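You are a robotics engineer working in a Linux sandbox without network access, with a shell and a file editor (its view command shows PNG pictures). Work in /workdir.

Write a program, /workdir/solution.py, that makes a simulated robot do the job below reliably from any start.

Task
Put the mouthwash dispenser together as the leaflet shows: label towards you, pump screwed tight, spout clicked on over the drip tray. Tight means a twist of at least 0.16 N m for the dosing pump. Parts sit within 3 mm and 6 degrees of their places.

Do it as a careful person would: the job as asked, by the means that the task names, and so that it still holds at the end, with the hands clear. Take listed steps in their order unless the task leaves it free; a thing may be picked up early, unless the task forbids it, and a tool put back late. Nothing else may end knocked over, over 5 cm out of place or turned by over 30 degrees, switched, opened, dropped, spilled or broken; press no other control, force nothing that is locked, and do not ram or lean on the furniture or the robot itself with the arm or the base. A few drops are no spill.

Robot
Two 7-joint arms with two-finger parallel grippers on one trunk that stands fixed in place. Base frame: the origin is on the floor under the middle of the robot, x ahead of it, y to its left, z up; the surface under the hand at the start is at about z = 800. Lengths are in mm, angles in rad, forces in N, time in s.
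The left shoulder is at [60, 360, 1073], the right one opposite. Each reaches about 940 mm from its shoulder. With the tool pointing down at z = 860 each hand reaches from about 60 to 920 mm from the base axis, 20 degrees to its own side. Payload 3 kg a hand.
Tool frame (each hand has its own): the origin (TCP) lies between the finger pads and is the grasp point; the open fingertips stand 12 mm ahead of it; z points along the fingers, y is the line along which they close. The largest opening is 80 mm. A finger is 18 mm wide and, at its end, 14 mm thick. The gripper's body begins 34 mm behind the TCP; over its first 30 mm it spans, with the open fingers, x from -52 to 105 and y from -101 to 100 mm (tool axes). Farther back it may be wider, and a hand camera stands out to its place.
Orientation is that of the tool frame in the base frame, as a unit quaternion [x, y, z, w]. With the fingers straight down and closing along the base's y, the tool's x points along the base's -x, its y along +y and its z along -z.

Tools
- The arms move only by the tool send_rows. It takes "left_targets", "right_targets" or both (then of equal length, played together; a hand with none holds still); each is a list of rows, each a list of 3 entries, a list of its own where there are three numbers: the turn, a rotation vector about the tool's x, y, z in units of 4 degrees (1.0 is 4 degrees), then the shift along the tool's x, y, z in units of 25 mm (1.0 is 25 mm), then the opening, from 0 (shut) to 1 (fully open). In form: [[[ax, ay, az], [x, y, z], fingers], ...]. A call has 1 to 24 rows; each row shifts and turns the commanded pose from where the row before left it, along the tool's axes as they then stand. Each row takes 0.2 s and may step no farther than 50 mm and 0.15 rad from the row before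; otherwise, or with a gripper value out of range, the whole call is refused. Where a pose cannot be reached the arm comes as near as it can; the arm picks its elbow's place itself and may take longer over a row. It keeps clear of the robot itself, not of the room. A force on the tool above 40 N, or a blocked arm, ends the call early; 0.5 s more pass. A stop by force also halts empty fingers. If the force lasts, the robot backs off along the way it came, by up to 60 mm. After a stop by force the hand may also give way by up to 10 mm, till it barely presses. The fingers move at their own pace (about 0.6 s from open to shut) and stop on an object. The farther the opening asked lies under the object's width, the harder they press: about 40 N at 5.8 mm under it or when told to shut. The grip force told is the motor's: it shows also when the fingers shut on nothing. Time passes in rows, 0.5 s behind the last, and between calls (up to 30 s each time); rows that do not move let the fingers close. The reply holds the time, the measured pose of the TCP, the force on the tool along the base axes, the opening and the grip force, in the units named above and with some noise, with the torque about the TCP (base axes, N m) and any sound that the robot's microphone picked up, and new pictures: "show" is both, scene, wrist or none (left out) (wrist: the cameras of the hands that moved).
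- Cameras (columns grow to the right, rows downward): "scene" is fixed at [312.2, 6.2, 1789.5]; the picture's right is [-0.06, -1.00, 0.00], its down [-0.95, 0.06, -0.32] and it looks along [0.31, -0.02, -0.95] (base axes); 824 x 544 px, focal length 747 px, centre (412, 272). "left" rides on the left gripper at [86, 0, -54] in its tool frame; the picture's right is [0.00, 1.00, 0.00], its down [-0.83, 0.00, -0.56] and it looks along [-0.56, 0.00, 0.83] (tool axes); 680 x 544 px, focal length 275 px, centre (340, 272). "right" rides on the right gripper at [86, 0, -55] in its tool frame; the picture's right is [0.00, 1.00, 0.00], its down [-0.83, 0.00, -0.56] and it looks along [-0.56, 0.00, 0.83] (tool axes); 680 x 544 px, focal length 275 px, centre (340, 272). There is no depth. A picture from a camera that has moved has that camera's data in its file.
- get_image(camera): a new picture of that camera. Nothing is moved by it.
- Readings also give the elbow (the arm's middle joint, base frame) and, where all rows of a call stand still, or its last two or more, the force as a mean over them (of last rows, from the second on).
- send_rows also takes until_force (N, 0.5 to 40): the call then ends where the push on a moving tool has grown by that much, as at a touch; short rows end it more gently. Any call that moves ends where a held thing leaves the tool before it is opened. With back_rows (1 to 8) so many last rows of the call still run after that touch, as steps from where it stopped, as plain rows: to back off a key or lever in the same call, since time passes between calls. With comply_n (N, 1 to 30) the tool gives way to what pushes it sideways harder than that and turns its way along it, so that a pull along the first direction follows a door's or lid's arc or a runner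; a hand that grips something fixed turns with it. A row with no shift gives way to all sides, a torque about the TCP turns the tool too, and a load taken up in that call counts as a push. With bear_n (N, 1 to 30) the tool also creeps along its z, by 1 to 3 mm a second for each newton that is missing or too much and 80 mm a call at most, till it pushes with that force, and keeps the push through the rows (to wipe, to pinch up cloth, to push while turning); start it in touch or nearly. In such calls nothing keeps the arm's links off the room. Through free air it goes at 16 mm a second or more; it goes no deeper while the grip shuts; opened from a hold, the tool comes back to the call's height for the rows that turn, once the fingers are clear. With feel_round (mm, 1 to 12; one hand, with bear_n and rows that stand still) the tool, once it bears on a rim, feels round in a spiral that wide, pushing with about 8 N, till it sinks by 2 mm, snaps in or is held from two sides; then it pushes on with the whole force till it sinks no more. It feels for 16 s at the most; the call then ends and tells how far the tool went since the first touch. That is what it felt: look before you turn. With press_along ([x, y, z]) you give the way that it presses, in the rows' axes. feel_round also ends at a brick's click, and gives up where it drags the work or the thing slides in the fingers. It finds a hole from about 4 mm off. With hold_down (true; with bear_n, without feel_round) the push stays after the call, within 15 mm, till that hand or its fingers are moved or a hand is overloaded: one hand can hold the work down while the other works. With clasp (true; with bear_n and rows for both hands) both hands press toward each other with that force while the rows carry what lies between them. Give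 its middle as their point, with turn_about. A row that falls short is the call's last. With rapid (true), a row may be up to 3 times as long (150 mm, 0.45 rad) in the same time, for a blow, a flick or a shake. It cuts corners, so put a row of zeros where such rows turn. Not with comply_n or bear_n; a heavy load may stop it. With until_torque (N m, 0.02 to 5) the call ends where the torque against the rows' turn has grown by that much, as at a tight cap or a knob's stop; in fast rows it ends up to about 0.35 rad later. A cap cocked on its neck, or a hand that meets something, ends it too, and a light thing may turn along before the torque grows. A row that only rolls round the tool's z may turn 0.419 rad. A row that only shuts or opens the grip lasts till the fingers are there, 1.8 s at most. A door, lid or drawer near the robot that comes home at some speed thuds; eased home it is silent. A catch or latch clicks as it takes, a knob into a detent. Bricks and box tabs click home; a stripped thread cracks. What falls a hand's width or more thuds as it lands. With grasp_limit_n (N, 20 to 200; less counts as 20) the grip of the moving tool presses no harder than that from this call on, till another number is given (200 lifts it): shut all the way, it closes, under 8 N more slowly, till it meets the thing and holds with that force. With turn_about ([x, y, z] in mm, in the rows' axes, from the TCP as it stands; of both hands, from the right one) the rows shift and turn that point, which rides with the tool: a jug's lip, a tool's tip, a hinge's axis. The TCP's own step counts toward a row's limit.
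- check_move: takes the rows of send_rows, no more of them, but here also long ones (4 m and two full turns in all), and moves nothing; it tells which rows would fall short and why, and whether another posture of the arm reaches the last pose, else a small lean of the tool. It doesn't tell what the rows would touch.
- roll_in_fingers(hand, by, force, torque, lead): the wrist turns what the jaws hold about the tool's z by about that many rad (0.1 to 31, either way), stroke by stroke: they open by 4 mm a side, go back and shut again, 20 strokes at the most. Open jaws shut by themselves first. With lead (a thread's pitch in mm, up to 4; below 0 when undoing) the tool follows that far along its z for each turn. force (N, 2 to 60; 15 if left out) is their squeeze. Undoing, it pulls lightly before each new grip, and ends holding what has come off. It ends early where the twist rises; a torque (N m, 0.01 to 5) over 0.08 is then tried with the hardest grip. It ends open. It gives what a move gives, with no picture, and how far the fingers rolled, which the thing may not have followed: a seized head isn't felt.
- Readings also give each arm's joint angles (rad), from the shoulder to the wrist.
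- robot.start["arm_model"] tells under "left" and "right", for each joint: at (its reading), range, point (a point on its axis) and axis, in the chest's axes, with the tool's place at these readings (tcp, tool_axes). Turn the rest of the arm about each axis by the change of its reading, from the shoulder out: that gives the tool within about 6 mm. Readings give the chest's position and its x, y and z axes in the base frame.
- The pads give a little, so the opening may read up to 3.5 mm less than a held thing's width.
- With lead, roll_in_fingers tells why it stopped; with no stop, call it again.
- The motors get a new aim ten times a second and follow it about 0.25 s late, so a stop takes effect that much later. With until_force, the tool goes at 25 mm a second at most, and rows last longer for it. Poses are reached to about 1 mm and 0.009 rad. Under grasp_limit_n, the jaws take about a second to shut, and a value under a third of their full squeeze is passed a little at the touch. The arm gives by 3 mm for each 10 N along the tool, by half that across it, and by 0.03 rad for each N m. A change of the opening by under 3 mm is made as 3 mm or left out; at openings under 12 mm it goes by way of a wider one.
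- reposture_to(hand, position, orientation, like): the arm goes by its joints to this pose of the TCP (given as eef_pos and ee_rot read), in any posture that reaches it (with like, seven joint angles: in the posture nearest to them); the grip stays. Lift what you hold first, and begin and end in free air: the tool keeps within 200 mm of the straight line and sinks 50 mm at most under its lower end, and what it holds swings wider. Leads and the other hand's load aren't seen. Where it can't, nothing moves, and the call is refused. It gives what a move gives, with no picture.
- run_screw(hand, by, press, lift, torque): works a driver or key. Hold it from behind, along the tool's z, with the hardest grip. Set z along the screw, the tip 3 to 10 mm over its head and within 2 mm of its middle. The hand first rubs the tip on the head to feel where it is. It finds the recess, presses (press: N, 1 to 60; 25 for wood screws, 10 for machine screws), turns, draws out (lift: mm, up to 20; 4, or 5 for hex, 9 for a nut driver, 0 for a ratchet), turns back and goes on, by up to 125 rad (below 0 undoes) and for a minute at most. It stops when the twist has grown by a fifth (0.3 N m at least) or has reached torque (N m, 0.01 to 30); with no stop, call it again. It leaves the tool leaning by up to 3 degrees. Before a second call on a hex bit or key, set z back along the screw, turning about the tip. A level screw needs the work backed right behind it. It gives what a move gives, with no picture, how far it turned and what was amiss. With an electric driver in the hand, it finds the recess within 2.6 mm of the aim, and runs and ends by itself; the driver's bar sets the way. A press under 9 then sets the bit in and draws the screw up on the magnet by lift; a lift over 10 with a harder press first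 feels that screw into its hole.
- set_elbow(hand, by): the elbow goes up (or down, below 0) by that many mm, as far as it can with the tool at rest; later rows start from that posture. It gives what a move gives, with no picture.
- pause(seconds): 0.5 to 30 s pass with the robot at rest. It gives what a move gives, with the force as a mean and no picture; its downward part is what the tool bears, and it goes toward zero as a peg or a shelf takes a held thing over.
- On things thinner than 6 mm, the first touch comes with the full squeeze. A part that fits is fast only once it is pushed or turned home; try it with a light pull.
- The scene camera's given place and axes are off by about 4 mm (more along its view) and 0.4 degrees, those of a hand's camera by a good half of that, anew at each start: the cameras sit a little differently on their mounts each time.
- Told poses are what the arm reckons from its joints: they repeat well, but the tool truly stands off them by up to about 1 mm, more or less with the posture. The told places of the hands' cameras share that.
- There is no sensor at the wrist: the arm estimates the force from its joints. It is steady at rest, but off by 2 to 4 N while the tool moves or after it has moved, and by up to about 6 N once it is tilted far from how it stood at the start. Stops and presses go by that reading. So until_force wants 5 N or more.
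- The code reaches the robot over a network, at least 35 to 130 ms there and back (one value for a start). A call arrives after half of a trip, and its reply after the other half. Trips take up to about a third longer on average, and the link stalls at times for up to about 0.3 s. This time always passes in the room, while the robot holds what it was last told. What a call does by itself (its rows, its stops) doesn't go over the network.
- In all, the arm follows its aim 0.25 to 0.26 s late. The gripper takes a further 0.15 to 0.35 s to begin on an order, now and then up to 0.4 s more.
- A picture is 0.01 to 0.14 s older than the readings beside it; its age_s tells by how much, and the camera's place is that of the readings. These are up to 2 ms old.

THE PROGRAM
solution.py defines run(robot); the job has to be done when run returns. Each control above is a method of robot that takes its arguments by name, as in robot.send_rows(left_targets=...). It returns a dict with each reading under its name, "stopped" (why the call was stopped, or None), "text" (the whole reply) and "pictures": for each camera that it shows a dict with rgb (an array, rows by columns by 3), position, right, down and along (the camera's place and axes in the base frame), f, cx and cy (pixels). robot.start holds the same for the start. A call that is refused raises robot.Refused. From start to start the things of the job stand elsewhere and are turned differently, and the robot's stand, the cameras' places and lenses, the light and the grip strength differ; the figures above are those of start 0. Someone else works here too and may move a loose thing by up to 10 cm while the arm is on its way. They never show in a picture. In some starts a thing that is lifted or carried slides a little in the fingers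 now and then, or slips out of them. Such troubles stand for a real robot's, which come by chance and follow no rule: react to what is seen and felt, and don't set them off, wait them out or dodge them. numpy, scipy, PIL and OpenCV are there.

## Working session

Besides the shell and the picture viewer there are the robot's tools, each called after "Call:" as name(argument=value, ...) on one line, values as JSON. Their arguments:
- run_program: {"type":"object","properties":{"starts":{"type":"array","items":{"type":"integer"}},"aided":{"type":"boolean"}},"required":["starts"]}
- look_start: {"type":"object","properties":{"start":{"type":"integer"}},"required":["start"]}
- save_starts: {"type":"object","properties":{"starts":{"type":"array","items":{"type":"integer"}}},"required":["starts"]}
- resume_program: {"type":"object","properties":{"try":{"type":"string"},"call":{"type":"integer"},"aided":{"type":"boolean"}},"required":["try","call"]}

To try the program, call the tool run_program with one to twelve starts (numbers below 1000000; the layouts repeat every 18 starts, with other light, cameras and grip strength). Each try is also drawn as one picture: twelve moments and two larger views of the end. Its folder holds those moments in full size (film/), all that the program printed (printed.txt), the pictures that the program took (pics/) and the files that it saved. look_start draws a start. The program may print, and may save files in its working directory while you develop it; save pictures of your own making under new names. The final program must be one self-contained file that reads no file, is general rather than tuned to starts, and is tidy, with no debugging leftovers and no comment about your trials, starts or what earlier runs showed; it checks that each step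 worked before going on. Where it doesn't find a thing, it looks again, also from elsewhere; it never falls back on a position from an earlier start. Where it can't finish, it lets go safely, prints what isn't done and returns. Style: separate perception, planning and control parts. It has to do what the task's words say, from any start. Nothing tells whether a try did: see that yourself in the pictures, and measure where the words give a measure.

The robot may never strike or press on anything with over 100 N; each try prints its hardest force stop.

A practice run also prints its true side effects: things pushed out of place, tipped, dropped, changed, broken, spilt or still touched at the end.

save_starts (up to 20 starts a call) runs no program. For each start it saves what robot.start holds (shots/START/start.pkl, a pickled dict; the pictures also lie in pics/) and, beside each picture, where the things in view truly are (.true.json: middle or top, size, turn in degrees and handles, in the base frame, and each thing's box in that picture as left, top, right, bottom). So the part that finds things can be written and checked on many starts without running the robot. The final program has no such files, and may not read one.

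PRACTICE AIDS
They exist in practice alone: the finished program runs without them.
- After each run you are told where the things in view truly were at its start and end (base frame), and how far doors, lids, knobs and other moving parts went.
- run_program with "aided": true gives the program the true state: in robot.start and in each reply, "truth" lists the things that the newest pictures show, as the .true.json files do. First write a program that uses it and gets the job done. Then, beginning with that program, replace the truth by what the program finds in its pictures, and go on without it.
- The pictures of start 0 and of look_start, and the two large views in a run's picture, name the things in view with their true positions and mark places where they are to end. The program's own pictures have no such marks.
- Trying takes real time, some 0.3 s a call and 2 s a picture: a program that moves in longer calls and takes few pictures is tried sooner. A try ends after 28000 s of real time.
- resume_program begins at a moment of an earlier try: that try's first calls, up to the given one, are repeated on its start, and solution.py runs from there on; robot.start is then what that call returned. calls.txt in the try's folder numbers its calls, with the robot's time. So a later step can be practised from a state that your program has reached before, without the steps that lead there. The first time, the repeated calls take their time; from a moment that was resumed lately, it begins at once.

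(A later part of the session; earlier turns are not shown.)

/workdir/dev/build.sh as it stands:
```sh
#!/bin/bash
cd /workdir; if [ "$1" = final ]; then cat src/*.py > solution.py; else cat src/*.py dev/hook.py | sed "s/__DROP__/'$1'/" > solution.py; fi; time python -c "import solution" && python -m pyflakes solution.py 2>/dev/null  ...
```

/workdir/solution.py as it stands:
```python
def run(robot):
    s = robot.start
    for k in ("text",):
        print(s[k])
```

```bash
cd /workdir; cat src/e_planning.py
```

```text
# ======================================================================================
# Planning: reach, grips, destinations and routes
# ======================================================================================

DOWN = np.diag([-1.0, 1.0, -1.0])
ROW_SHIFT, ROW_TURN = 32.0, 0.14
JAW_ROOM = 10.0           # how much wider than a thing the jaws stand on their way to it
MOST_LEAN = 66 * DEG      # at the table; in free air a hand may lie level
REGRIP_COST = 9.0


def pointing_down(position, yaw=0.0, lean=0.0):
    """A tool pose; a positive lean turns the fingers towards the camera's side."""
    return pose(position, turn(Z * yaw) @ turn(Y * lean) @ DOWN)


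def drawn_back(T, distance):
    return T @ pose((0, 0, -distance))


def heading(T):
    """The turn of a tool about the vertical, whatever its lean."""
    return np.arctan2(-T[..., 1, 0] - T[..., 0, 1], T[..., 1, 1] - T[..., 0, 0])


class Arm:
    """An arm's kinematics, from the robot's own model of it."""

    def __init__(self, hand, start):
        model = start["arm_model"][hand]
        chest = pose(start["chest position"], np.array(start["chest axes"], float).T)
        self.hand, self.side = hand, 1 if hand == "left" else -1
        self.at, self.limits = np.array(model["at"], float), np.array(model["range"], float)
        self.limits[3, 0] = 0.65  # an elbow straighter than this is at full stretch
        self.points, self.axes = carry(chest, model["point"]), unit(model["axis"]) @ chest[:3, :3].T
        self.tool = chest @ pose(model["tcp"], Rotation.from_matrix(np.array(model["tool_axes"]).T).as_matrix())
        self.home = pointing_down((self.points[0, 0] + 330, self.points[0, 1] * 1.1, 1100), -self.side * 30 * DEG)

    def forward(self, angles):
        """Tool poses, joint points and joint axes for rows of joint angles."""
        T, points, axes = np.tile(np.eye(4), (len(angles), 1, 1)), [], []
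        for point, axis, change in zip(self.points, self.axes, (angles - self.at).T):
            points.append(T[:, :3, :3] @ point + T[:, :3, 3])
            axes.append(T[:, :3, :3] @ axis)
            joint = np.tile(np.eye(4), (len(angles), 1, 1))
            joint[:, :3, :3] = Rotation.from_rotvec(change[:, None] * axis).as_matrix()
            joint[:, :3, 3] = point - joint[:, :3, :3] @ point
            T = T @ joint
        return T @ self.tool, np.stack(points, 1), np.stack(axes, 1)

    def bearing(self, T):
        offset = T[..., :2, 3] - self.points[0, :2]
        return np.arctan2(offset[..., 1], offset[..., 0])

    def plain_heading(self, T, last_joint):
        """The heading, in whole turns, that a tool pointing straight down at this place would have."""
        return (heading(self.tool) + self.bearing(T) - self.bearing(self.tool)
                + np.sign(self.axes[6, 2]) * (last_joint - self.at[6]))

    def winding(self, T, last_joint):
        """The tool's heading counted in whole turns, as the last joint makes it."""
        plain = self.plain_heading(T, last_joint)
        return plain + wrap(heading(T) - plain)

    def solve(self, tools):
        """Joint angles with the elbow up for tool poses, and which of these poses they reach."""
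        angles = np.tile([0, 0.3, 0, 1.8, 0, 1.0, self.limits[6].mean()], (len(tools), 1))
        angles[:, 0] = np.sign(self.axes[0, 2]) * self.bearing(tools)
        angles[:, 6] += np.sign(self.axes[6, 2]) * wrap(heading(tools) - self.plain_heading(tools, angles[:, 6]))
        for _ in range(22):
            reached, points, axes = self.forward(angles)
            miss = np.c_[(tools[:, :3, 3] - reached[:, :3, 3]) / 400,
                         turn_vector(tools[:, :3, :3] @ reached[:, :3, :3].transpose(0, 2, 1))]
            rates = np.concatenate([np.cross(axes, reached[:, None, :3, 3] - points) / 400, axes], 2)
            drift = np.zeros_like(angles)
            drift[:, 2] = -0.5 * angles[:, 2]
            spread = rates.transpose(0, 2, 1)
            step = drift + (rates @ np.linalg.solve(spread @ rates + 1e-3 * np.eye(6),
                                                    miss[..., None] - spread @ drift[..., None]))[..., 0]
            step *= np.minimum(1, 0.4 / (np.abs(step).max(1, keepdims=True) + 1e-9))
            angles = np.clip(angles + step, *self.limits.T)
        return angles, np.abs(miss).max(1) < 0.005

    def strain(self, tools, obstacles, least_room=0.1):
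        """The cost of holding the tool at these poses; endless where the arm can't or would touch something."""
        if not len(tools):
            return np.zeros(0)
        angles, reached = self.solve(tools)
        room = np.minimum(angles - self.limits[:, 0], self.limits[:, 1] - angles)
        _, points, axes = self.forward(angles)
        wrist, forearm, across = points[:, 5], points[:, 3] - points[:, 5], axes[:, 5]
        centres = np.stack([wrist + share * forearm + side * across
                            for share, side in ((0, 0), (0, 75), (0, -75), (0.3, 55), (0.3, -55), (0.6, 0))], 1)
        links = Boxes(centres, np.tile(np.eye(3), (*centres.shape[:2], 1, 1)), np.full((6, 3), 52.0))
        from_other = np.linalg.norm(wrist[:, :2] - self.home[:2, 3] * (1, -1), axis=1)
        fine = reached & (room.min(1) >= least_room) & (links.gap(obstacles) > 8) & (from_other > 200)
        return np.where(fine, np.sum((np.maximum(0.4 - room, 0) / 0.2) ** 2, 1), np.inf)


@dataclass(eq=False)
class Grip:
    tool: np.ndarray      # the tool's pose in the thing's frame
    width: float
    cost: float = 0.0

    @property
    def opening(self):
        return min(self.width + JAW_ROOM, FULL_OPENING)

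    def seats(self, kind):
        """Whether it is firm enough to seat the thing with."""
        return self.width > 20 or kind not in (PUMP, SPOUT)

    def boxes(self, back=0):
        """The open hand, this far before the grip."""
        return (HAND_BOXES + finger_boxes(self.opening)).at(drawn_back(self.tool, back))


def pinches(spots, yaws, leans, width, cost=0.0, frame=np.eye(4)):
    """Grips from above whose fingertips reach down to the given spots, at each yaw and lean (degrees)."""
    grips = []
    for spot, yaw, lean in itertools.product(spots, np.array(yaws) * DEG, np.array(leans) * DEG):
        fingertip_depth = 12 * np.cos(lean) + 9 * abs(np.sin(lean))
        grips.append(Grip(frame @ pointing_down(spot + fingertip_depth * Z, yaw, lean), width, cost + abs(lean)))
    return grips


def usual_grips():
    square, both = (0, 90, 180, 270), (0, 180)
    slight, wide = (0, -12, 12, -24, 24), (0, -12, 12, -24, 24, -36, 36, -48, 48)

    tray = pinches([(0, 0, 10)], square, wide, 55.5)
    for yaw in square:
        tray += pinches([(0, 26.4, 8)], both, slight, 3, 4, upright((0, 0, 0), yaw * DEG))

    grate = pinches([(20.9, 0, 8.8)], (90, 270), wide, 2.6) + pinches([(20.9, 0, 8.8)], both, wide, 24, 4)

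    bottle = [Grip(pointing_down((0, 0, 84 - 24 * (lean / 90) ** 2), yaw * DEG, lean * DEG), 51.5)
              for yaw in square for lean in range(-90, 91, 15)]
    bottle += pinches([(0, 0, 98)], range(0, 360, 30), (0, -20, 20), 26.5, 2)

    pump = [Grip(drawn_back(pointing_down((0, 0, 96.5), (half_turn + roll) * DEG, sign * slant * DEG), back), 35.4,
                 abs(roll) / 10 + (sign > 0) * 0.5 + (back - 2) / 4)
            for half_turn, sign in ((0, -1), (180, 1)) for slant in range(30, 121, 10)
            for roll, back in ((0, 2), (0, 7), (12, 7), (-12, 7))]
    for roll in (0, -15, 15):
        lying = pose(rot=tipped(Z, roll) @ tipped(Y, -90))
        for half_turn, sign in ((0, 1), (180, -1)):
            pump += pinches([(72, 0, -7)], [half_turn], sign * np.array([20, 5, -10, -25, -40]), 16.2, 5, lying)
        pump += pinches([(40, 0, -5), (22, 0, -4)], both, wide, 5.2, 8, lying)

    fan = [half_turn + yaw for half_turn in both for yaw in (0, -19, 19, -38, 38)]
    spout = pinches([(0, 0, 5)], fan, slight, 29.5) + pinches([(0, 0, 10)], fan, wide, 29.5, 1)
    for grip in spout:
        grip.cost += 2 * abs(grip.tool[0, 1])
    spout += pinches([(32, 0, 9), (45, 0, 10), (58, 0, 10.5)], both, wide, 10.2, 6)
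    return {TRAY: tray, GRATE: grate, BOTTLE: bottle, PUMP: pump, SPOUT: spout}


def all_round(kind, spots, lines, width, backs=(0, 5, 9)):
    """Grips that close along one of these lines through one of these spots, from every side that has room."""
    grips = []
    for spot, line, sign, angle, back in itertools.product(spots, lines, (1, -1), range(0, 360, 15), backs):
        grips.append(Grip(drawn_back(pose(spot, turn_between(Y, sign * line) @ tipped(Y, angle)), back), width,
                          3 + back / 5))
    room = (HAND_BOXES + finger_boxes(grips[0].opening)).at(np.array([grip.tool for grip in grips])).gap(kind.boxes)
    return [grip for grip, gap in zip(grips, room) if gap > 0.5]


def odd_grips():
    """Grips for things that have fallen over."""
    fan = [tipped(Z, yaw) @ Y for yaw in (0, -35, 35)]
    return {
        TRAY: all_round(TRAY, [(0, 0, 11)], (X, Y), 55.5, (4, 10)),
        GRATE: (all_round(GRATE, [(-12, 0, 1.4), (0, 0, 1.4), (12, 0, 1.4)], [Y], 48.8, (2, 8))
                + all_round(GRATE, [(-16, 0, 1.4), (0, 16, 1.4), (0, -16, 1.4)], [Z], 2.8, [0])
                + all_round(GRATE, [(20.9, 0, 15)], [X], 2.6, (0, 5))),
        BOTTLE: all_round(BOTTLE, [(0, 0, 25), (0, 0, 45), (0, 0, 65)], (X, Y), 51.5, (3, 12)),
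        PUMP: (all_round(PUMP, [(0, 0, 96.5)], [Y], 35.4, (2, 7)) + all_round(PUMP, [(0, 0, 76)], [Y], 16.2, (0, 6))
               + all_round(PUMP, [(0, 0, 15), (0, 0, 40)], [Y], 5.2, (0, 6))
               + all_round(PUMP, [(0, 0, 96.5)], [Z], 17, [21])),
        SPOUT: (all_round(SPOUT, [(0, 0, 15)], fan, 29.5) + all_round(SPOUT, [(0, 0, 11)], [Z], 22, (3, 8))
                + all_round(SPOUT, [(0, 0, 2)], [*fan, X], 16, (0, 5))
                + all_round(SPOUT, [(32, 0, 17), (45, 0, 17), (58, 0, 17)], [Y], 10.2)
                + all_round(SPOUT, [(32, 0, 17), (50, 0, 17)], [tipped(X, 58) @ Y, tipped(X, -58) @ Y], 8.8, (0, 5))
                + all_round(SPOUT, [(32, 0, 17), (50, 0, 17)], [Z], 6, (0, 5)))}


GRIPS, ODD_GRIPS = usual_grips(), odd_grips()


def visit_cost(arm, tools, openings, obstacles, most_lean=MOST_LEAN):
    """The cost of bringing the open hand to each of these poses and away again; endless where it can't be."""
    lean = np.arccos(np.clip(-tools[:, 2, 2], -1, 1))
    cost = np.where(lean < most_lean, (lean / (32 * DEG)) ** 2, np.inf)
    for back in (0, 12, 25, 45, 70):
        for opening in np.unique(openings):
            k = np.flatnonzero(np.isfinite(cost) & (openings == opening))
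            there = drawn_back(tools[k], back)
            body = HAND_BOXES.at(there).gap(obstacles)
            fingers = finger_boxes(opening).at(there).gap(obstacles)
            crowding = (np.maximum(14 - body, 0) / 6) ** 2 + (np.maximum(4 - fingers, 0) / 2.5) ** 2
            cost[k] += np.where((body > 3.5) & (fingers > 0.9), crowding / (1 + back / 10), np.inf)
    for back in (0, 70):
        k = np.flatnonzero(np.isfinite(cost))
        cost[k] += arm.strain(drawn_back(tools[k], back), obstacles) / (1 + back / 70)
    return cost


def cost_table(arm, places, grips, obstacles):
    """The cost of each grip (columns) on a thing at each place (rows)."""
    if not len(places) or not grips:
        return np.full((len(places), len(grips)), np.inf)
    tools = np.array(places)[:, None] @ np.array([grip.tool for grip in grips])
    openings = np.tile([grip.opening for grip in grips], len(places))
    return visit_cost(arm, tools.reshape(-1, 4, 4), openings, obstacles).reshape(len(places), len(grips))


@dataclass(eq=False)
class Hold:
    arm: Arm
    grip: Grip
    tool: np.ndarray      # the tool's pose in the thing's frame before the jaws shut
    opening: float
    cost: float


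# Tighter and skewed ways onto a grip, as (turn of the tool, jaw room); a light thing lines up as the jaws shut.
MAKESHIFTS = [(np.eye(4), 6.0)] + [
    (pose(rot=tipped(X, cant) @ tipped(Z, skew)), JAW_ROOM + 4)
    for cant, skew in ((0, 20), (0, -20), (14, 0), (-14, 0), (14, 14), (14, -14), (-14, 14), (-14, -14))]


def holds_on(kind, T, arms, obstacles):
    """The holds with which a thing can be taken where it lies, the cheapest first."""
    plain, holds = [(np.eye(4), JAW_ROOM)], []
    for grips, ways, penalty in ((GRIPS, plain, 0), (ODD_GRIPS, plain, 0), (GRIPS, MAKESHIFTS, 6),
                                 (ODD_GRIPS, MAKESHIFTS, 6)):
        trials = [(grip, grip.tool @ skew, min(grip.width + room, FULL_OPENING))
                  for grip in grips[kind] for skew, room in ways]
        _, tools, openings = map(np.array, zip(*trials))
        holds += [Hold(arm, *trial, trial[0].cost + cost + penalty) for arm in arms
                  for trial, cost in zip(trials, visit_cost(arm, T @ tools, openings, obstacles)) if np.isfinite(cost)]
        if sum(hold.cost < REGRIP_COST for hold in holds) > 2 and (grips is ODD_GRIPS or lies_as_usual(kind, T)):
            break
    return sorted(holds, key=lambda hold: hold.cost)


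def lies_as_usual(kind, T):
    return angle_between(T[2, :3], kind.rests[0][2]) < 25 * DEG


@dataclass
class Transfer:
    hold: Hold
    cost: float
    goal: np.ndarray = None   # where the thing is put down,
    seating: bool = False     # whether that is its seat,
    taker: Hold = None        # or else how the other hand takes it over


def transfers(kind, holds, seats, spare_places, arms, obstacles):
    """Ways to get a thing onto its seat, the cheapest first; some set it down or hand it over for a new grip."""
    def onward(places, extra, seating):
        found = []
        for arm in arms:
            own = [hold for hold in holds if hold.arm is arm and (hold.grip.seats(kind) or not seating)][:150]
            table = cost_table(arm, places, [hold.grip for hold in own], obstacles) + np.reshape(extra, (-1, 1))
            found += [Transfer(hold, hold.cost + column[k], places[k], seating) for hold, column in zip(own, table.T)
                      for k in np.argsort(column)[:3] if np.isfinite(column[k])]
        return found

    def best(options):
        return min((option.cost for option in options), default=np.inf)

    options = onward(seats, np.zeros(len(seats)), True)
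    if best(options) > REGRIP_COST:
        places, grips = spare_places(kind.rests[:1]), GRIPS[kind]
        own = np.array([grip.cost + 2 * REGRIP_COST * (not grip.seats(kind)) for grip in grips])
        to_seat = [np.minimum(cost_table(arm, seats, grips, obstacles).min(0), 2 * REGRIP_COST) + own for arm in arms]
        good = np.flatnonzero(own < 1.5)
        to_go = np.hstack([cost_table(arm, places, [grips[k] for k in good], obstacles) + costs[good]
                           for arm, costs in zip(arms, to_seat)])
        options += onward(places, np.minimum(to_go.min(1), 2 * REGRIP_COST) + REGRIP_COST, False)
        if best(options) > 2 * REGRIP_COST:
            takers = [Hold(arm, grip, grip.tool, grip.opening, cost)
                      for arm, costs in zip(arms, to_seat) for grip, cost in zip(grips, costs)]
            options += [option for hold in holds[:80] for option in handovers(hold, takers)]
    if not options:
        options = onward(spare_places(kind.rests[1:]), 0, False)
    return sorted(options, key=lambda option: option.cost)


def handovers(hold, takers):
    """The best ways for the other hand to take a held thing over without the two hands touching."""
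    takers = [taker for taker in takers if taker.arm is not hold.arm]
    giver = hold.grip.boxes(0) + hold.grip.boxes(20) + hold.grip.boxes(50)
    gaps = np.full(len(takers), np.inf)
    for opening, back in itertools.product({taker.opening for taker in takers}, (0, 20, 50)):
        k = [k for k, taker in enumerate(takers) if taker.opening == opening]
        tools = drawn_back(np.array([takers[j].tool for j in k]), back)
        gaps[k] = np.minimum(gaps[k], (HAND_BOXES + finger_boxes(opening)).at(tools).gap(giver))
    options = [Transfer(hold, hold.cost + taker.cost + 2 * REGRIP_COST + (max(15 - gap, 0) / 4) ** 2, taker=taker)
               for taker, gap in zip(takers, gaps) if gap > 5]
    return sorted(options, key=lambda option: option.cost)[:4]


def meetings(giver, taker, places, obstacles):
    """Poses of a thing in free air at which one hold can pass it to the other, the best first."""
    rots = Rotation.random(3000, random_state=0).as_matrix()
    awkward = 0
    for hold in (giver, taker):
        along = rots @ hold.tool[:3, 2]
        awkward = awkward + np.sum((along - unit((0.3, -hold.arm.side, -0.6))) ** 2, 1)
    middle = (giver.tool[:3, 3] + taker.tool[:3, 3]) / 2
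    poses = np.array([pose(place - rot @ middle, rot) for place in places for rot in rots[np.argsort(awkward)[:80]]])
    cost = poses[:, 2, 3] / 25
    for hold in (giver, taker):
        cost = cost + visit_cost(hold.arm, poses @ hold.tool, np.full(len(poses), hold.opening), obstacles, 110 * DEG)
    return [poses[k] for k in np.argsort(cost)[:8] if np.isfinite(cost[k])]


def vantages(arm, eye, target, distance, yaw, lean, obstacles):
    """Tool poses from which the camera has the target in clear view, the nearest to the yaw and lean first."""
    sight = eye + distance * tipped(Y, -20) @ Z
    changes = np.array(list(itertools.product(range(-180, 180, 15), range(-30, 31, 10)))) * DEG - (0, lean)
    tools = np.array([pointing_down(target, yaw + a, lean + b) @ pose(-sight) for a, b in changes])
    cost = arm.strain(tools, obstacles) + np.sum((changes / (20 * DEG, 15 * DEG)) ** 2, 1)
    cost[(HAND_BOXES + finger_boxes(FULL_OPENING)).at(tools).gap(obstacles) < 20] = np.inf
    return [(cost[k], tools[k]) for k in np.argsort(cost)[:6] if np.isfinite(cost[k])]


def sweep(A, B, heading_change=None, shift=ROW_SHIFT):
    """Poses one row apart from A (left out) to B; the heading changes the short way unless told otherwise."""
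    def lean_of(T):
        return turn_vector(turn_between(-Z, T[:3, 2]))

    if heading_change is None:
        heading_change = wrap(heading(B) - heading(A))
    lean, lean_change = lean_of(A), lean_of(B) - lean_of(A)
    angle = np.hypot(np.linalg.norm(lean_change), heading_change) * 1.2
    count = int(max(np.linalg.norm(B[:3, 3] - A[:3, 3]) / shift, angle / ROW_TURN)) + 1
    shares = np.arange(1, count + 1)[:, None] / count
    poses = np.tile(np.eye(4), (count, 1, 1))
    poses[:, :3, 3] = A[:3, 3] + shares * (B[:3, 3] - A[:3, 3])
    poses[:, :3, :3] = (Rotation.from_rotvec(lean + shares * lean_change)
                        * Rotation.from_rotvec(Z * (heading(A) + shares * heading_change))).as_matrix() @ DOWN
    return poses


def routes(arm, start, last_joint, goal, boxes, obstacles):
    """Clear ways to a tool pose, the best first; each is a list of legs, (pose to go to, change of heading)."""
    change = arm.winding(goal, arm.solve(goal[None])[0][0, 6]) - arm.winding(start, last_joint)
    ways = []
    for leave, arrive in itertools.product((0, 70), repeat=2):
        a, b = drawn_back(start, leave), drawn_back(goal, arrive)
        ways.append([a, a, b, b, goal])
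        for rise, near, far in itertools.product((0, 25, 50, 90, 140), (0, 90), (0, 90)):
            top = max(a[2, 3], b[2, 3]) + rise
            ways.append([a, shifted(a, (-near, 0, top - a[2, 3])), shifted(b, (-far, 0, top - b[2, 3])), b, goal])
    lengths = [sum(apart(a, b)[0] for a, b in zip([start, *way], way)) for way in ways]
    end_gaps = boxes.at(np.array([start, goal])).gap(obstacles)
    found = []
    for k in np.argsort(lengths):
        if len(found) >= 3 and lengths[k] > min(cost for cost, _ in found):
            break
        steps = [(a, b, angle) for a, b, angle in zip([start, *ways[k]], ways[k], (0, 0, change, 0, 0))
                 if apart(a, b)[0] > 0.01 or angle]
        poses = np.concatenate([start[None], *(sweep(*step, shift=8) for step in steps)])
        gaps = boxes.at(poses).gap(obstacles)
        from_ends = np.linalg.norm(poses[:, None, :3, 3] - (start[:3, 3], goal[:3, 3]), axis=2)
        needed = np.minimum(4, (end_gaps - 1.5 + 0.04 * from_ends).min(1))
        wanted = np.minimum(20, (end_gaps + 0.5 * from_ends).min(1))
        if (gaps >= needed).all() and np.isfinite(arm.strain(poses[from_ends.min(1) > 20][::4], obstacles, 0)).all():
            shortfall = np.maximum(wanted - gaps, 0)
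            found.append((lengths[k] + 20 * shortfall.max() + shortfall.sum(), [step[1:] for step in steps]))
    return [legs for _, legs in sorted(found, key=lambda item: item[0])]
```

Call:
resume_program(try="028_start116", call=185)

```text
start 116: the program ran to its end; ended at 355 s after 0 calls; force stops 0; side effects: gd pump is still touched; picture: runs/031_start116/film.png
truly, at the start (base frame, mm): drip tray middle [647.0, 129.0, 820.0], turned -122.0 degrees; drip grate middle [698.0, -142.0, 825.0], turned 15.0 degrees; square mouthwash bottle middle [752.0, 120.0, 865.0], turned -72.0 degrees; dosing pump middle [623.0, -148.0, 822.0], turned 74.0 degrees; pump spout middle [829.0, 96.0, 818.0], turned 81.0 degrees; dispenser stand middle [700.0, -10.0, 830.0], turned -90.0 degrees; cleaning check card middle [730.0, -490.0, 800.0], turned -88.0 degrees; grey work board middle [740.0, -10.0, 857.0], turned -90.0 degrees; check stamp middle [900.0, -410.0, 834.0], turned -90.0 degrees
truly, at the end (base frame, mm): drip tray middle [700.0, -46.0, 834.0], turned 180.0 degrees; drip grate middle [700.0, -45.0, 849.0], turned -90.0 degrees; square mouthwash bottle middle [701.0, 25.0, 879.0], turned -90.0 degrees; dosing pump middle [619.0, -163.0, 841.0], turned 70.0 degrees; pump spout middle [829.0, 96.0, 818.0], turned 81.0 degrees; dispenser stand middle [700.0, -10.0, 830.0], turned -90.0 degrees; grey work board middle [740.0, -10.0, 857.0], turned -90.0 degrees; cleaning check card middle [730.0, -490.0, 800.0], turned -88.0 degrees; check stamp middle [900.0, -410.0, 834.0], turned -90.0 degrees; dispenser leaflet middle [983.0, -10.0, 933.0], turned -90.0 degrees; new toilet roll middle [1010.0, -320.0, 857.0], turned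 0.0 degrees
clock: 354.8
left_eef_pos: [390.0, 396.1, 1099.3]
left_ee_rot: [0.258, 0.966, -0.002, -0.001]
left_ft_force: [-1.5, -0.6, -0.4]
left_mean force: [-1.42, -0.63, -0.41]
left_moment: [0.14, -0.16, -0.09]
left_gripper_width: 61.6
left_grip_force: 0.1
left_joint angles: [-0.103, -0.712, -0.007, 2.646, 0.0, 1.21, -0.632]
left_elbow: [-83.1, 346.1, 1366.1]
right_eef_pos: [607.4, -198.8, 851.9]
right_ee_rot: [0.751, 0.567, 0.27, -0.204]
right_ft_force: [1.6, 0.8, -1.5]
right_mean force: [1.68, 0.66, -1.49]
right_moment: [0.07, 0.13, 0.1]
right_gripper_width: 34.1
right_grip_force: 38.4
right_joint angles: [-0.389, 0.471, 0.62, 2.234, 1.056, 0.414, 1.021]
right_elbow: [266.0, -392.9, 1324.0]
right joints allow a turn about the tool's z of: [1.047, -6.283]
chest position: [-0.2, -0.1, 1073.1]
chest axes: [[1.0, 0.0, 0.0], [0.0, 1.0, 0.0], [0.0, 0.0, 1.0]]
```

```bash
cd /workdir; dev/build.sh final; md5sum solution.py /tmp/solution_final_028.py
```

```text
f4ca563f6a78340f4781f3a794997118  solution.py
f4ca563f6a78340f4781f3a794997118  /tmp/solution_final_028.py
real	0m1.159s
user	0m0.952s
sys	0m0.184s
```

Call:
run_program(starts=[120,121,122,123,124,125,126,127,128,129,130,131])

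```text
start 120: the program ran to its end; ended at 422 s after 208 calls; force stops 0; side effects: none; picture: runs/032_start120/film.png
truly, at the start (base frame, mm): drip tray middle [670.0, 53.0, 820.0], turned -71.0 degrees; drip grate middle [683.0, -408.0, 818.0], turned -79.0 degrees; square mouthwash bottle middle [673.0, -44.0, 865.0], turned 10.0 degrees; dosing pump middle [513.0, -315.0, 824.0], turned 75.0 degrees; pump spout middle [572.0, 101.0, 818.0], turned -166.0 degrees; dispenser stand middle [550.0, -110.0, 830.0], turned -90.0 degrees; grey work board middle [590.0, -110.0, 857.0], turned -90.0 degrees; mug middle [650.0, 420.0, 847.0], turned 0.0 degrees; measuring jug middle [820.0, 220.0, 872.0], turned 140.0 degrees; glass cleaner spray trigger middle [813.0, 365.0, 1025.0], turned to -0.0 degrees (shut 0.0, open 20.0); check stamp middle [750.0, -510.0, 834.0], turned -90.0 degrees; dispenser leaflet middle [833.0, -110.0, 933.0], turned -90.0 degrees; cleaning check card middle [580.0, -590.0, 800.0], turned -88.0 degrees; new toilet roll middle [860.0, -420.0, 857.0], turned 0.0 degrees; bathroom cleaner spray trigger middle [773.0, 485.0, 1025.0], turned to -0.0 degrees (shut 0.0, open 20.0); glass cleaner spray middle [850.0, 365.0, 935.0], turned 0.0 degrees
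truly, at the end (base frame, mm): drip tray middle [550.0, -146.0, 834.0], turned -90.0 degrees; drip grate middle [550.0, -146.0, 849.0], turned -90.0 degrees; square mouthwash bottle middle [551.0, -74.0, 879.0], turned -90.0 degrees; dosing pump middle [551.0, -74.0, 896.0], turned -134.0 degrees; pump spout middle [550.0, -101.0, 959.0], turned -91.0 degrees; mug middle [650.0, 420.0, 847.0], turned 0.0 degrees; bathroom cleaner spray trigger middle [773.0, 485.0, 1025.0], turned to -0.0 degrees (shut 0.0, open 20.0); cleaning check card middle [580.0, -590.0, 800.0], turned -88.0 degrees; sponge middle [620.0, 620.0, 816.0]; glass cleaner spray trigger middle [813.0, 365.0, 1025.0], turned to -0.0 degrees (shut 0.0, open 20.0); dispenser stand middle [550.0, -110.0, 830.0], turned -90.0 degrees
truly, parts that move: glass cleaner spray trigger turns from 0 (shut) to 20 (open) degrees: -0 at the start, -0 to -0 on the way, -0 at the end; bathroom cleaner spray trigger turns from 0 (shut) to 20 (open) degrees: -0 at the start, -0 to -0 on the way, -0 at the end; ink pad lid turns from 0 (shut) to 180 (open) degrees: 180 at the start, 180 to 180 on the way, 180 at the end
The dispenser is put together.

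start 121: the program ran to its end; ended at 595 s after 312 calls; force stops 0; side effects: none; picture: runs/032_start121/film.png
truly, at the start (base frame, mm): drip tray middle [551.0, 187.0, 819.0], turned -146.0 degrees; drip grate middle [641.0, -65.0, 820.0], turned -173.0 degrees; square mouthwash bottle middle [644.0, 115.0, 865.0], turned -119.0 degrees; dosing pump middle [454.0, -122.0, 819.0], turned 138.0 degrees; pump spout middle [694.0, -261.0, 818.0], turned -80.0 degrees; glass cleaner spray trigger middle [813.0, 365.0, 1025.0], turned to -0.0 degrees (shut 0.0, open 20.0); bathroom cleaner spray trigger middle [773.0, 485.0, 1025.0], turned to -0.0 degrees (shut 0.0, open 20.0); mug middle [650.0, 420.0, 847.0], turned 0.0 degrees; measuring jug middle [820.0, 220.0, 872.0], turned 140.0 degrees; dispenser stand middle [550.0, -110.0, 830.0], turned -90.0 degrees; glass cleaner spray middle [850.0, 365.0, 935.0], turned 0.0 degrees; grey work board middle [590.0, -110.0, 857.0], turned -90.0 degrees; bathroom cleaner spray middle [810.0, 485.0, 935.0], turned 0.0 degrees; wall soap dispenser push pad middle [856.0, 590.0, 1062.0], slid to -0.0 (shut 0.0, open 12.0); cleaning check card middle [580.0, -590.0, 800.0], turned -88.0 degrees
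truly, at the end (base frame, mm): drip tray middle [550.0, -146.0, 834.0], turned -180.0 degrees; drip grate middle [550.0, -146.0, 849.0], turned -90.0 degrees; square mouthwash bottle middle [550.0, -74.0, 879.0], turned -89.0 degrees; dosing pump middle [550.0, -74.0, 896.0], turned 30.0 degrees; pump spout middle [550.0, -101.0, 959.0], turned -90.0 degrees; mug middle [650.0, 420.0, 847.0], turned 0.0 degrees; cleaning check card middle [580.0, -590.0, 800.0], turned -88.0 degrees; sponge middle [620.0, 620.0, 816.0]; glass cleaner spray trigger middle [813.0, 365.0, 1025.0], turned to -0.0 degrees (shut 0.0, open 20.0); dispenser stand middle [550.0, -110.0, 830.0], turned -90.0 degrees
truly, parts that move: glass cleaner spray trigger turns from 0 (shut) to 20 (open) degrees: -0 at the start, -0 to -0 on the way, -0 at the end; bathroom cleaner spray trigger turns from 0 (shut) to 20 (open) degrees: -0 at the start, -0 to -0 on the way, -0 at the end; wall soap dispenser push pad slides from 0 (shut) to 12 (open) mm: -0 at the start, -0 to -0 on the way, -0 at the end
Setback: the jaws missed the grate.
Setback: the bottle doesn't sit right.
The dispenser is put together.

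start 122: the program ran to its end; ended at 799 s after 377 calls; force stops 0; side effects: none; picture: runs/032_start122/film.png
truly, at the start (base frame, mm): drip tray middle [761.0, 176.0, 820.0], turned -123.0 degrees; drip grate middle [793.0, 16.0, 820.0], turned 175.0 degrees; square mouthwash bottle middle [662.0, 260.0, 865.0], turned 59.0 degrees; dosing pump middle [803.0, -306.0, 819.0], turned -136.0 degrees; pump spout middle [806.0, -57.0, 818.0], turned 14.0 degrees; mug middle [800.0, 520.0, 847.0], turned 0.0 degrees; glass cleaner spray trigger middle [963.0, 465.0, 1025.0], turned to -0.0 degrees (shut 0.0, open 20.0); dispenser stand middle [700.0, -10.0, 830.0], turned -90.0 degrees; measuring jug middle [970.0, 320.0, 872.0], turned 140.0 degrees; bathroom cleaner spray trigger middle [923.0, 585.0, 1025.0], turned to -0.0 degrees (shut 0.0, open 20.0); cleaning check card middle [730.0, -490.0, 800.0], turned -88.0 degrees; grey work board middle [740.0, -10.0, 857.0], turned -90.0 degrees
truly, at the end (base frame, mm): drip tray middle [700.0, -46.0, 834.0], turned 0.0 degrees; drip grate middle [700.0, -46.0, 849.0], turned -90.0 degrees; square mouthwash bottle middle [701.0, 27.0, 879.0], turned -90.0 degrees; dosing pump middle [701.0, 27.0, 896.0], turned 15.0 degrees; pump spout middle [700.0, -1.0, 959.0], turned -91.0 degrees
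truly, parts that move: glass cleaner spray trigger turns from 0 (shut) to 20 (open) degrees: -0 at the start, -0 to -0 on the way, -0 at the end; bathroom cleaner spray trigger turns from 0 (shut) to 20 (open) degrees: -0 at the start, -0 to -0 on the way, -0 at the end; ink pad lid turns from 0 (shut) to 180 (open) degrees: 180 at the start, 180 to 180 on the way, 180 at the end
Setback: the left hand was stopped: stopped in row 5 (left hand): the held thing left the tool; the commanded pose is now the measured one.
Setback: the pump slipped out of the jaws.
Setback: the left hand was stopped: stopped in row 6 (left hand): the held thing left the tool; the commanded pose is now the measured one.
Setback: the pump slipped out of the jaws.
The dispenser is put together.

start 123: the program ran to its end; ended at 548 s after 280 calls; force stops 0; side effects: none; picture: runs/032_start123/film.png
truly, at the start (base frame, mm): drip tray middle [782.0, 114.0, 820.0], turned 73.0 degrees; drip grate middle [578.0, -134.0, 820.0], turned -86.0 degrees; square mouthwash bottle middle [779.0, 4.0, 865.0], turned 128.0 degrees; dosing pump middle [810.0, -324.0, 813.0], turned -68.0 degrees; pump spout middle [677.0, -257.0, 818.0], turned -104.0 degrees; cleaning check card middle [680.0, -490.0, 800.0], turned -88.0 degrees; dispenser stand middle [650.0, -10.0, 830.0], turned -90.0 degrees; check stamp middle [850.0, -410.0, 834.0], turned -90.0 degrees; grey work board middle [690.0, -10.0, 857.0], turned -90.0 degrees; glass cleaner spray trigger middle [913.0, 465.0, 1025.0], turned to -0.0 degrees (shut 0.0, open 20.0); measuring jug middle [920.0, 320.0, 872.0], turned 140.0 degrees; mug middle [750.0, 520.0, 847.0], turned 0.0 degrees
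truly, at the end (base frame, mm): drip tray middle [650.0, -46.0, 834.0], turned -180.0 degrees; drip grate middle [650.0, -46.0, 849.0], turned -89.0 degrees; square mouthwash bottle middle [650.0, 27.0, 879.0], turned -90.0 degrees; dosing pump middle [650.0, 27.0, 896.0], turned -60.0 degrees; pump spout middle [650.0, -1.0, 959.0], turned -90.0 degrees; cleaning check card middle [680.0, -490.0, 800.0], turned -88.0 degrees
truly, parts that move: glass cleaner spray trigger turns from 0 (shut) to 20 (open) degrees: -0 at the start, -0 to -0 on the way, -0 at the end; ink pad lid turns from 0 (shut) to 180 (open) degrees: 180 at the start, 180 to 180 on the way, 180 at the end
The dispenser is put together.

start 124: the program ran to its end; ended at 485 s after 238 calls; force stops 0; side effects: none; picture: runs/032_start124/film.png
truly, at the start (base frame, mm): drip tray middle [700.0, 170.0, 820.0], turned -93.0 degrees; drip grate middle [749.0, -248.0, 826.0], turned 50.0 degrees; square mouthwash bottle middle [789.0, 110.0, 865.0], turned 83.0 degrees; dosing pump middle [670.0, -315.0, 817.0], turned 7.0 degrees; pump spout middle [807.0, -372.0, 818.0], turned -44.0 degrees; dispenser stand middle [750.0, -110.0, 830.0], turned -90.0 degrees
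truly, at the end (base frame, mm): drip tray middle [751.0, -146.0, 834.0], turned 0.0 degrees; drip grate middle [751.0, -146.0, 849.0], turned -90.0 degrees; square mouthwash bottle middle [750.0, -74.0, 879.0], turned -89.0 degrees; dosing pump middle [750.0, -74.0, 896.0], turned -105.0 degrees; pump spout middle [750.0, -101.0, 959.0], turned -90.0 degrees
truly, parts that move: glass cleaner spray trigger turns from 0 (shut) to 20 (open) degrees: -0 at the start, -0 to -0 on the way, -0 at the end
The dispenser is put together.

start 125: the program ran to its end; ended at 602 s after 298 calls; force stops 0; side effects: none; picture: runs/032_start125/film.png
truly, at the start (base frame, mm): drip tray middle [545.0, 142.0, 818.0], turned -33.0 degrees; drip grate middle [557.0, -35.0, 820.0], turned -104.0 degrees; square mouthwash bottle middle [673.0, 319.0, 865.0], turned 18.0 degrees; dosing pump middle [740.0, 198.0, 822.0], turned 156.0 degrees; pump spout middle [793.0, 6.0, 818.0], turned -105.0 degrees; dispenser stand middle [650.0, 90.0, 830.0], turned -90.0 degrees; grey work board middle [690.0, 90.0, 857.0], turned -90.0 degrees; cleaning check card middle [680.0, -390.0, 800.0], turned -88.0 degrees; check stamp middle [850.0, -310.0, 834.0], turned -90.0 degrees; new toilet roll middle [960.0, -220.0, 857.0], turned 0.0 degrees; dispenser leaflet middle [933.0, 90.0, 933.0], turned -90.0 degrees; mug middle [750.0, 620.0, 847.0], turned 0.0 degrees
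truly, at the end (base frame, mm): drip tray middle [650.0, 54.0, 834.0], turned 90.0 degrees; drip grate middle [651.0, 53.0, 849.0], turned -90.0 degrees; square mouthwash bottle middle [650.0, 126.0, 879.0], turned -89.0 degrees; dosing pump middle [650.0, 126.0, 896.0], turned 121.0 degrees; pump spout middle [649.0, 99.0, 959.0], turned -91.0 degrees; cleaning check card middle [680.0, -390.0, 800.0], turned -88.0 degrees
truly, parts that move: glass cleaner spray trigger turns from 0 (shut) to 20 (open) degrees: -0 at the start, -0 to -0 on the way, -0 at the end
Setback: the left hand was stopped: stopped in row 23 (left hand): the held thing left the tool; the commanded pose is now the measured one.
Setback: the pump slipped out of the jaws.
The dispenser is put together.

start 126: the program ran to its end; ended at 592 s after 298 calls; force stops 0; side effects: none; picture: runs/032_start126/film.png
truly, at the start (base frame, mm): drip tray middle [736.0, 72.0, 820.0], turned 88.0 degrees; drip grate middle [592.0, -91.0, 825.0], turned 58.0 degrees; square mouthwash bottle middle [633.0, 174.0, 865.0], turned -119.0 degrees; dosing pump middle [752.0, -249.0, 819.0], turned -96.0 degrees; pump spout middle [726.0, 211.0, 818.0], turned 50.0 degrees; dispenser stand middle [600.0, 40.0, 830.0], turned -90.0 degrees; grey work board middle [640.0, 40.0, 857.0], turned -90.0 degrees; measuring jug middle [870.0, 370.0, 872.0], turned 140.0 degrees; mug middle [700.0, 570.0, 847.0], turned 0.0 degrees; cleaning check card middle [630.0, -440.0, 800.0], turned -88.0 degrees; bathroom cleaner spray trigger middle [823.0, 635.0, 1025.0], turned to -0.0 degrees (shut 0.0, open 20.0); dispenser leaflet middle [883.0, 40.0, 933.0], turned -90.0 degrees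; glass cleaner spray middle [900.0, 515.0, 935.0], turned 0.0 degrees
truly, at the end (base frame, mm): drip tray middle [601.0, 5.0, 834.0], turned 0.0 degrees; drip grate middle [601.0, 5.0, 849.0], turned -89.0 degrees; square mouthwash bottle middle [600.0, 77.0, 879.0], turned -90.0 degrees; dosing pump middle [600.0, 77.0, 896.0], turned -137.0 degrees; pump spout middle [600.0, 49.0, 959.0], turned -90.0 degrees; cleaning check card middle [630.0, -440.0, 800.0], turned -88.0 degrees; mug middle [700.0, 570.0, 847.0], turned 0.0 degrees
truly, parts that move: bathroom cleaner spray trigger turns from 0 (shut) to 20 (open) degrees: -0 at the start, -0 to -0 on the way, -0 at the end; ink pad lid turns from 0 (shut) to 180 (open) degrees: 180 at the start, 180 to 180 on the way, 180 at the end
Setback: the left hand was stopped: stopped in row 8 (left hand): the held thing left the tool; the commanded pose is now the measured one.
Setback: the grate slipped out of the jaws.
Setback: the right hand was stopped: stopped in row 3 (right hand): the held thing left the tool; the commanded pose is now the measured one.
Setback: the pump slipped out of the jaws.
Setback: the left hand was stopped: stopped in row 23 (left hand): the held thing left the tool; the commanded pose is now the measured one.
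Setback: the pump slipped out of the jaws.
The dispenser is put together.

start 127: the program ran to its end; ended at 731 s after 364 calls; force stops 0; side effects: none; picture: runs/032_start127/film.png
truly, at the start (base frame, mm): drip tray middle [667.0, 124.0, 820.0], turned -80.0 degrees; drip grate middle [740.0, -255.0, 820.0], turned 80.0 degrees; square mouthwash bottle middle [557.0, 12.0, 865.0], turned 168.0 degrees; dosing pump middle [523.0, -307.0, 817.0], turned -110.0 degrees; pump spout middle [710.0, -44.0, 818.0], turned -157.0 degrees; glass cleaner spray trigger middle [863.0, 365.0, 1025.0], turned to -0.0 degrees (shut 0.0, open 20.0); measuring jug middle [870.0, 220.0, 872.0], turned 140.0 degrees; dispenser leaflet middle [883.0, -110.0, 933.0], turned -90.0 degrees; dispenser stand middle [600.0, -110.0, 830.0], turned -90.0 degrees; grey work board middle [640.0, -110.0, 857.0], turned -90.0 degrees; glass cleaner spray middle [900.0, 365.0, 935.0], turned 0.0 degrees; mug middle [700.0, 420.0, 847.0], turned 0.0 degrees; cleaning check card middle [630.0, -590.0, 800.0], turned -88.0 degrees
truly, at the end (base frame, mm): drip tray middle [600.0, -147.0, 834.0], turned 180.0 degrees; drip grate middle [600.0, -147.0, 849.0], turned -90.0 degrees; square mouthwash bottle middle [600.0, -74.0, 879.0], turned -90.0 degrees; dosing pump middle [600.0, -74.0, 896.0], turned 46.0 degrees; pump spout middle [600.0, -101.0, 959.0], turned -90.0 degrees; cleaning check card middle [630.0, -590.0, 800.0], turned -88.0 degrees
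truly, parts that move: glass cleaner spray trigger turns from 0 (shut) to 20 (open) degrees: -0 at the start, -0 to -0 on the way, -0 at the end; bathroom cleaner spray trigger turns from 0 (shut) to 20 (open) degrees: -0 at the start, -0 to -0 on the way, -0 at the end
Setback: the grate is not where it was.
Setback: the left hand was stopped: stopped in row 5 (left hand): the held thing left the tool; the commanded pose is now the measured one.
Setback: the bottle slipped out of the jaws.
Setback: the left hand was stopped: stopped in row 6 (left hand): the held thing left the tool; the commanded pose is now the measured one.
Setback: the spout slipped out of the jaws.
Setback: the right hand was stopped: stopped in row 13 (right hand): the held thing left the tool; the commanded pose is now the measured one.
Setback: the spout slipped out of the jaws.
The dispenser is put together.

start 128: the program ran to its end; ended at 452 s after 233 calls; force stops 0; side effects: none; picture: runs/032_start128/film.png
truly, at the start (base frame, mm): drip tray middle [779.0, 208.0, 820.0], turned -75.0 degrees; drip grate middle [755.0, 112.0, 820.0], turned 91.0 degrees; square mouthwash bottle middle [744.0, -152.0, 865.0], turned -91.0 degrees; dosing pump middle [787.0, -268.0, 822.0], turned -22.0 degrees; pump spout middle [841.0, -236.0, 818.0], turned -90.0 degrees; dispenser stand middle [700.0, -10.0, 830.0], turned -90.0 degrees; grey work board middle [740.0, -10.0, 857.0], turned -90.0 degrees; mug middle [800.0, 520.0, 847.0], turned 0.0 degrees
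truly, at the end (base frame, mm): drip tray middle [701.0, -45.0, 834.0], turned 180.0 degrees; drip grate middle [701.0, -46.0, 849.0], turned -90.0 degrees; square mouthwash bottle middle [700.0, 26.0, 879.0], turned -90.0 degrees; dosing pump middle [700.0, 26.0, 896.0], turned -60.0 degrees; pump spout middle [700.0, -2.0, 959.0], turned -90.0 degrees
truly, parts that move: glass cleaner spray trigger turns from 0 (shut) to 20 (open) degrees: -0 at the start, -0 to -0 on the way, -0 at the end; bathroom cleaner spray trigger turns from 0 (shut) to 20 (open) degrees: -0 at the start, -0 to -0 on the way, -0 at the end; ink pad lid turns from 0 (shut) to 180 (open) degrees: 180 at the start, 180 to 180 on the way, 180 at the end
The dispenser is put together.

start 129: the program ran to its end; ended at 499 s after 261 calls; force stops 0; side effects: none; picture: runs/032_start129/film.png
truly, at the start (base frame, mm): drip tray middle [594.0, 336.0, 818.0], turned -140.0 degrees; drip grate middle [618.0, 137.0, 820.0], turned 178.0 degrees; square mouthwash bottle middle [795.0, 184.0, 865.0], turned 49.0 degrees; dosing pump middle [620.0, -6.0, 822.0], turned -96.0 degrees; pump spout middle [797.0, 311.0, 818.0], turned 41.0 degrees; dispenser stand middle [700.0, 90.0, 830.0], turned -90.0 degrees; grey work board middle [740.0, 90.0, 857.0], turned -90.0 degrees; mug middle [800.0, 620.0, 847.0], turned 0.0 degrees; glass cleaner spray trigger middle [963.0, 565.0, 1025.0], turned to -0.0 degrees (shut 0.0, open 20.0)
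truly, at the end (base frame, mm): drip tray middle [700.0, 55.0, 834.0], turned 90.0 degrees; drip grate middle [700.0, 54.0, 849.0], turned -90.0 degrees; square mouthwash bottle middle [700.0, 126.0, 879.0], turned -89.0 degrees; dosing pump middle [700.0, 126.0, 896.0], turned 137.0 degrees; pump spout middle [701.0, 98.0, 959.0], turned -90.0 degrees
truly, parts that move: glass cleaner spray trigger turns from 0 (shut) to 20 (open) degrees: -0 at the start, -0 to -0 on the way, -0 at the end
Setback: the left hand was stopped: stopped in row 5 (left hand): the held thing left the tool; the commanded pose is now the measured one.
Setback: the tray slipped out of the jaws.
Setback: the left hand was stopped: stopped in row 6 (left hand): the held thing left the tool; the commanded pose is now the measured one.
Setback: the tray slipped out of the jaws.
The dispenser is put together.

start 130: the program ran to its end; ended at 2426 s after 1009 calls; force stops 0; side effects: none; picture: runs/032_start130/film.png
truly, at the start (base frame, mm): drip tray middle [693.0, 236.0, 819.0], turned 146.0 degrees; drip grate middle [673.0, -267.0, 825.0], turned 27.0 degrees; square mouthwash bottle middle [783.0, 47.0, 865.0], turned -95.0 degrees; dosing pump middle [620.0, -176.0, 822.0], turned -97.0 degrees; pump spout middle [666.0, 92.0, 818.0], turned 173.0 degrees; dispenser stand middle [700.0, -60.0, 830.0], turned -90.0 degrees; grey work board middle [740.0, -60.0, 857.0], turned -90.0 degrees
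truly, at the end (base frame, mm): drip tray middle [700.0, -96.0, 834.0], turned -1.0 degrees; drip grate middle [700.0, -96.0, 849.0], turned -91.0 degrees; square mouthwash bottle middle [700.0, -25.0, 879.0], turned -90.0 degrees; dosing pump middle [700.0, -25.0, 896.0], turned -90.0 degrees; pump spout middle [700.0, -52.0, 959.0], turned -90.0 degrees
truly, parts that move: glass cleaner spray trigger turns from 0 (shut) to 20 (open) degrees: -0 at the start, -0 to -0 on the way, -0 at the end; bathroom cleaner spray trigger turns from 0 (shut) to 20 (open) degrees: -0 at the start, -0 to -0 on the way, -0 at the end; ink pad lid turns from 0 (shut) to 180 (open) degrees: 180 at the start, 180 to 180 on the way, 180 at the end; wall soap dispenser push pad slides from 0 (shut) to 12 (open) mm: -0 at the start, -0 to -0 on the way, -0 at the end
Setback: the left hand was stopped: stopped in row 4 (left hand): the held thing left the tool; the commanded pose is now the measured one.
Setback: the bottle slipped out of the jaws.
Setback: the left hand was stopped: stopped in row 5 (left hand): the held thing left the tool; the commanded pose is now the measured one.
Setback: the spout slipped out of the jaws.
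Setback: the left hand was stopped: stopped in row 24 (left hand): the held thing left the tool; the commanded pose is now the measured one.
Setback: the spout slipped out of the jaws.
Setback: the spout slipped out of the jaws.
Setback: the pump is not in sight.
Setback: the pump is not in sight.
Setback: the pump is not in sight.
Setback: the pump is not in sight.
Setback: the pump is not in sight.
Not done: the pump is not in its place; the spout is not in its place.

start 131: the program ran to its end; ended at 451 s after 223 calls; force stops 0; side effects: none; picture: runs/032_start131/film.png
truly, at the start (base frame, mm): drip tray middle [571.0, 136.0, 820.0], turned 108.0 degrees; drip grate middle [681.0, 79.0, 820.0], turned 65.0 degrees; square mouthwash bottle middle [739.0, 165.0, 865.0], turned 75.0 degrees; dosing pump middle [671.0, -174.0, 822.0], turned 177.0 degrees; pump spout middle [561.0, -151.0, 812.0], turned -60.0 degrees; mug middle [750.0, 470.0, 847.0], turned 0.0 degrees; dispenser stand middle [650.0, -60.0, 830.0], turned -90.0 degrees; measuring jug middle [920.0, 270.0, 872.0], turned 140.0 degrees; grey work board middle [690.0, -60.0, 857.0], turned -90.0 degrees; glass cleaner spray middle [950.0, 415.0, 935.0], turned 0.0 degrees; bathroom cleaner spray middle [910.0, 535.0, 935.0], turned 0.0 degrees
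truly, at the end (base frame, mm): drip tray middle [650.0, -95.0, 834.0], turned 180.0 degrees; drip grate middle [650.0, -96.0, 849.0], turned -90.0 degrees; square mouthwash bottle middle [651.0, -23.0, 879.0], turned -90.0 degrees; dosing pump middle [651.0, -23.0, 896.0], turned 175.0 degrees; pump spout middle [649.0, -51.0, 959.0], turned -92.0 degrees; mug middle [750.0, 470.0, 847.0], turned 0.0 degrees; cleaning check card middle [680.0, -540.0, 800.0], turned -88.0 degrees
Setback: the bottle is not where it was.
The dispenser is put together.
```

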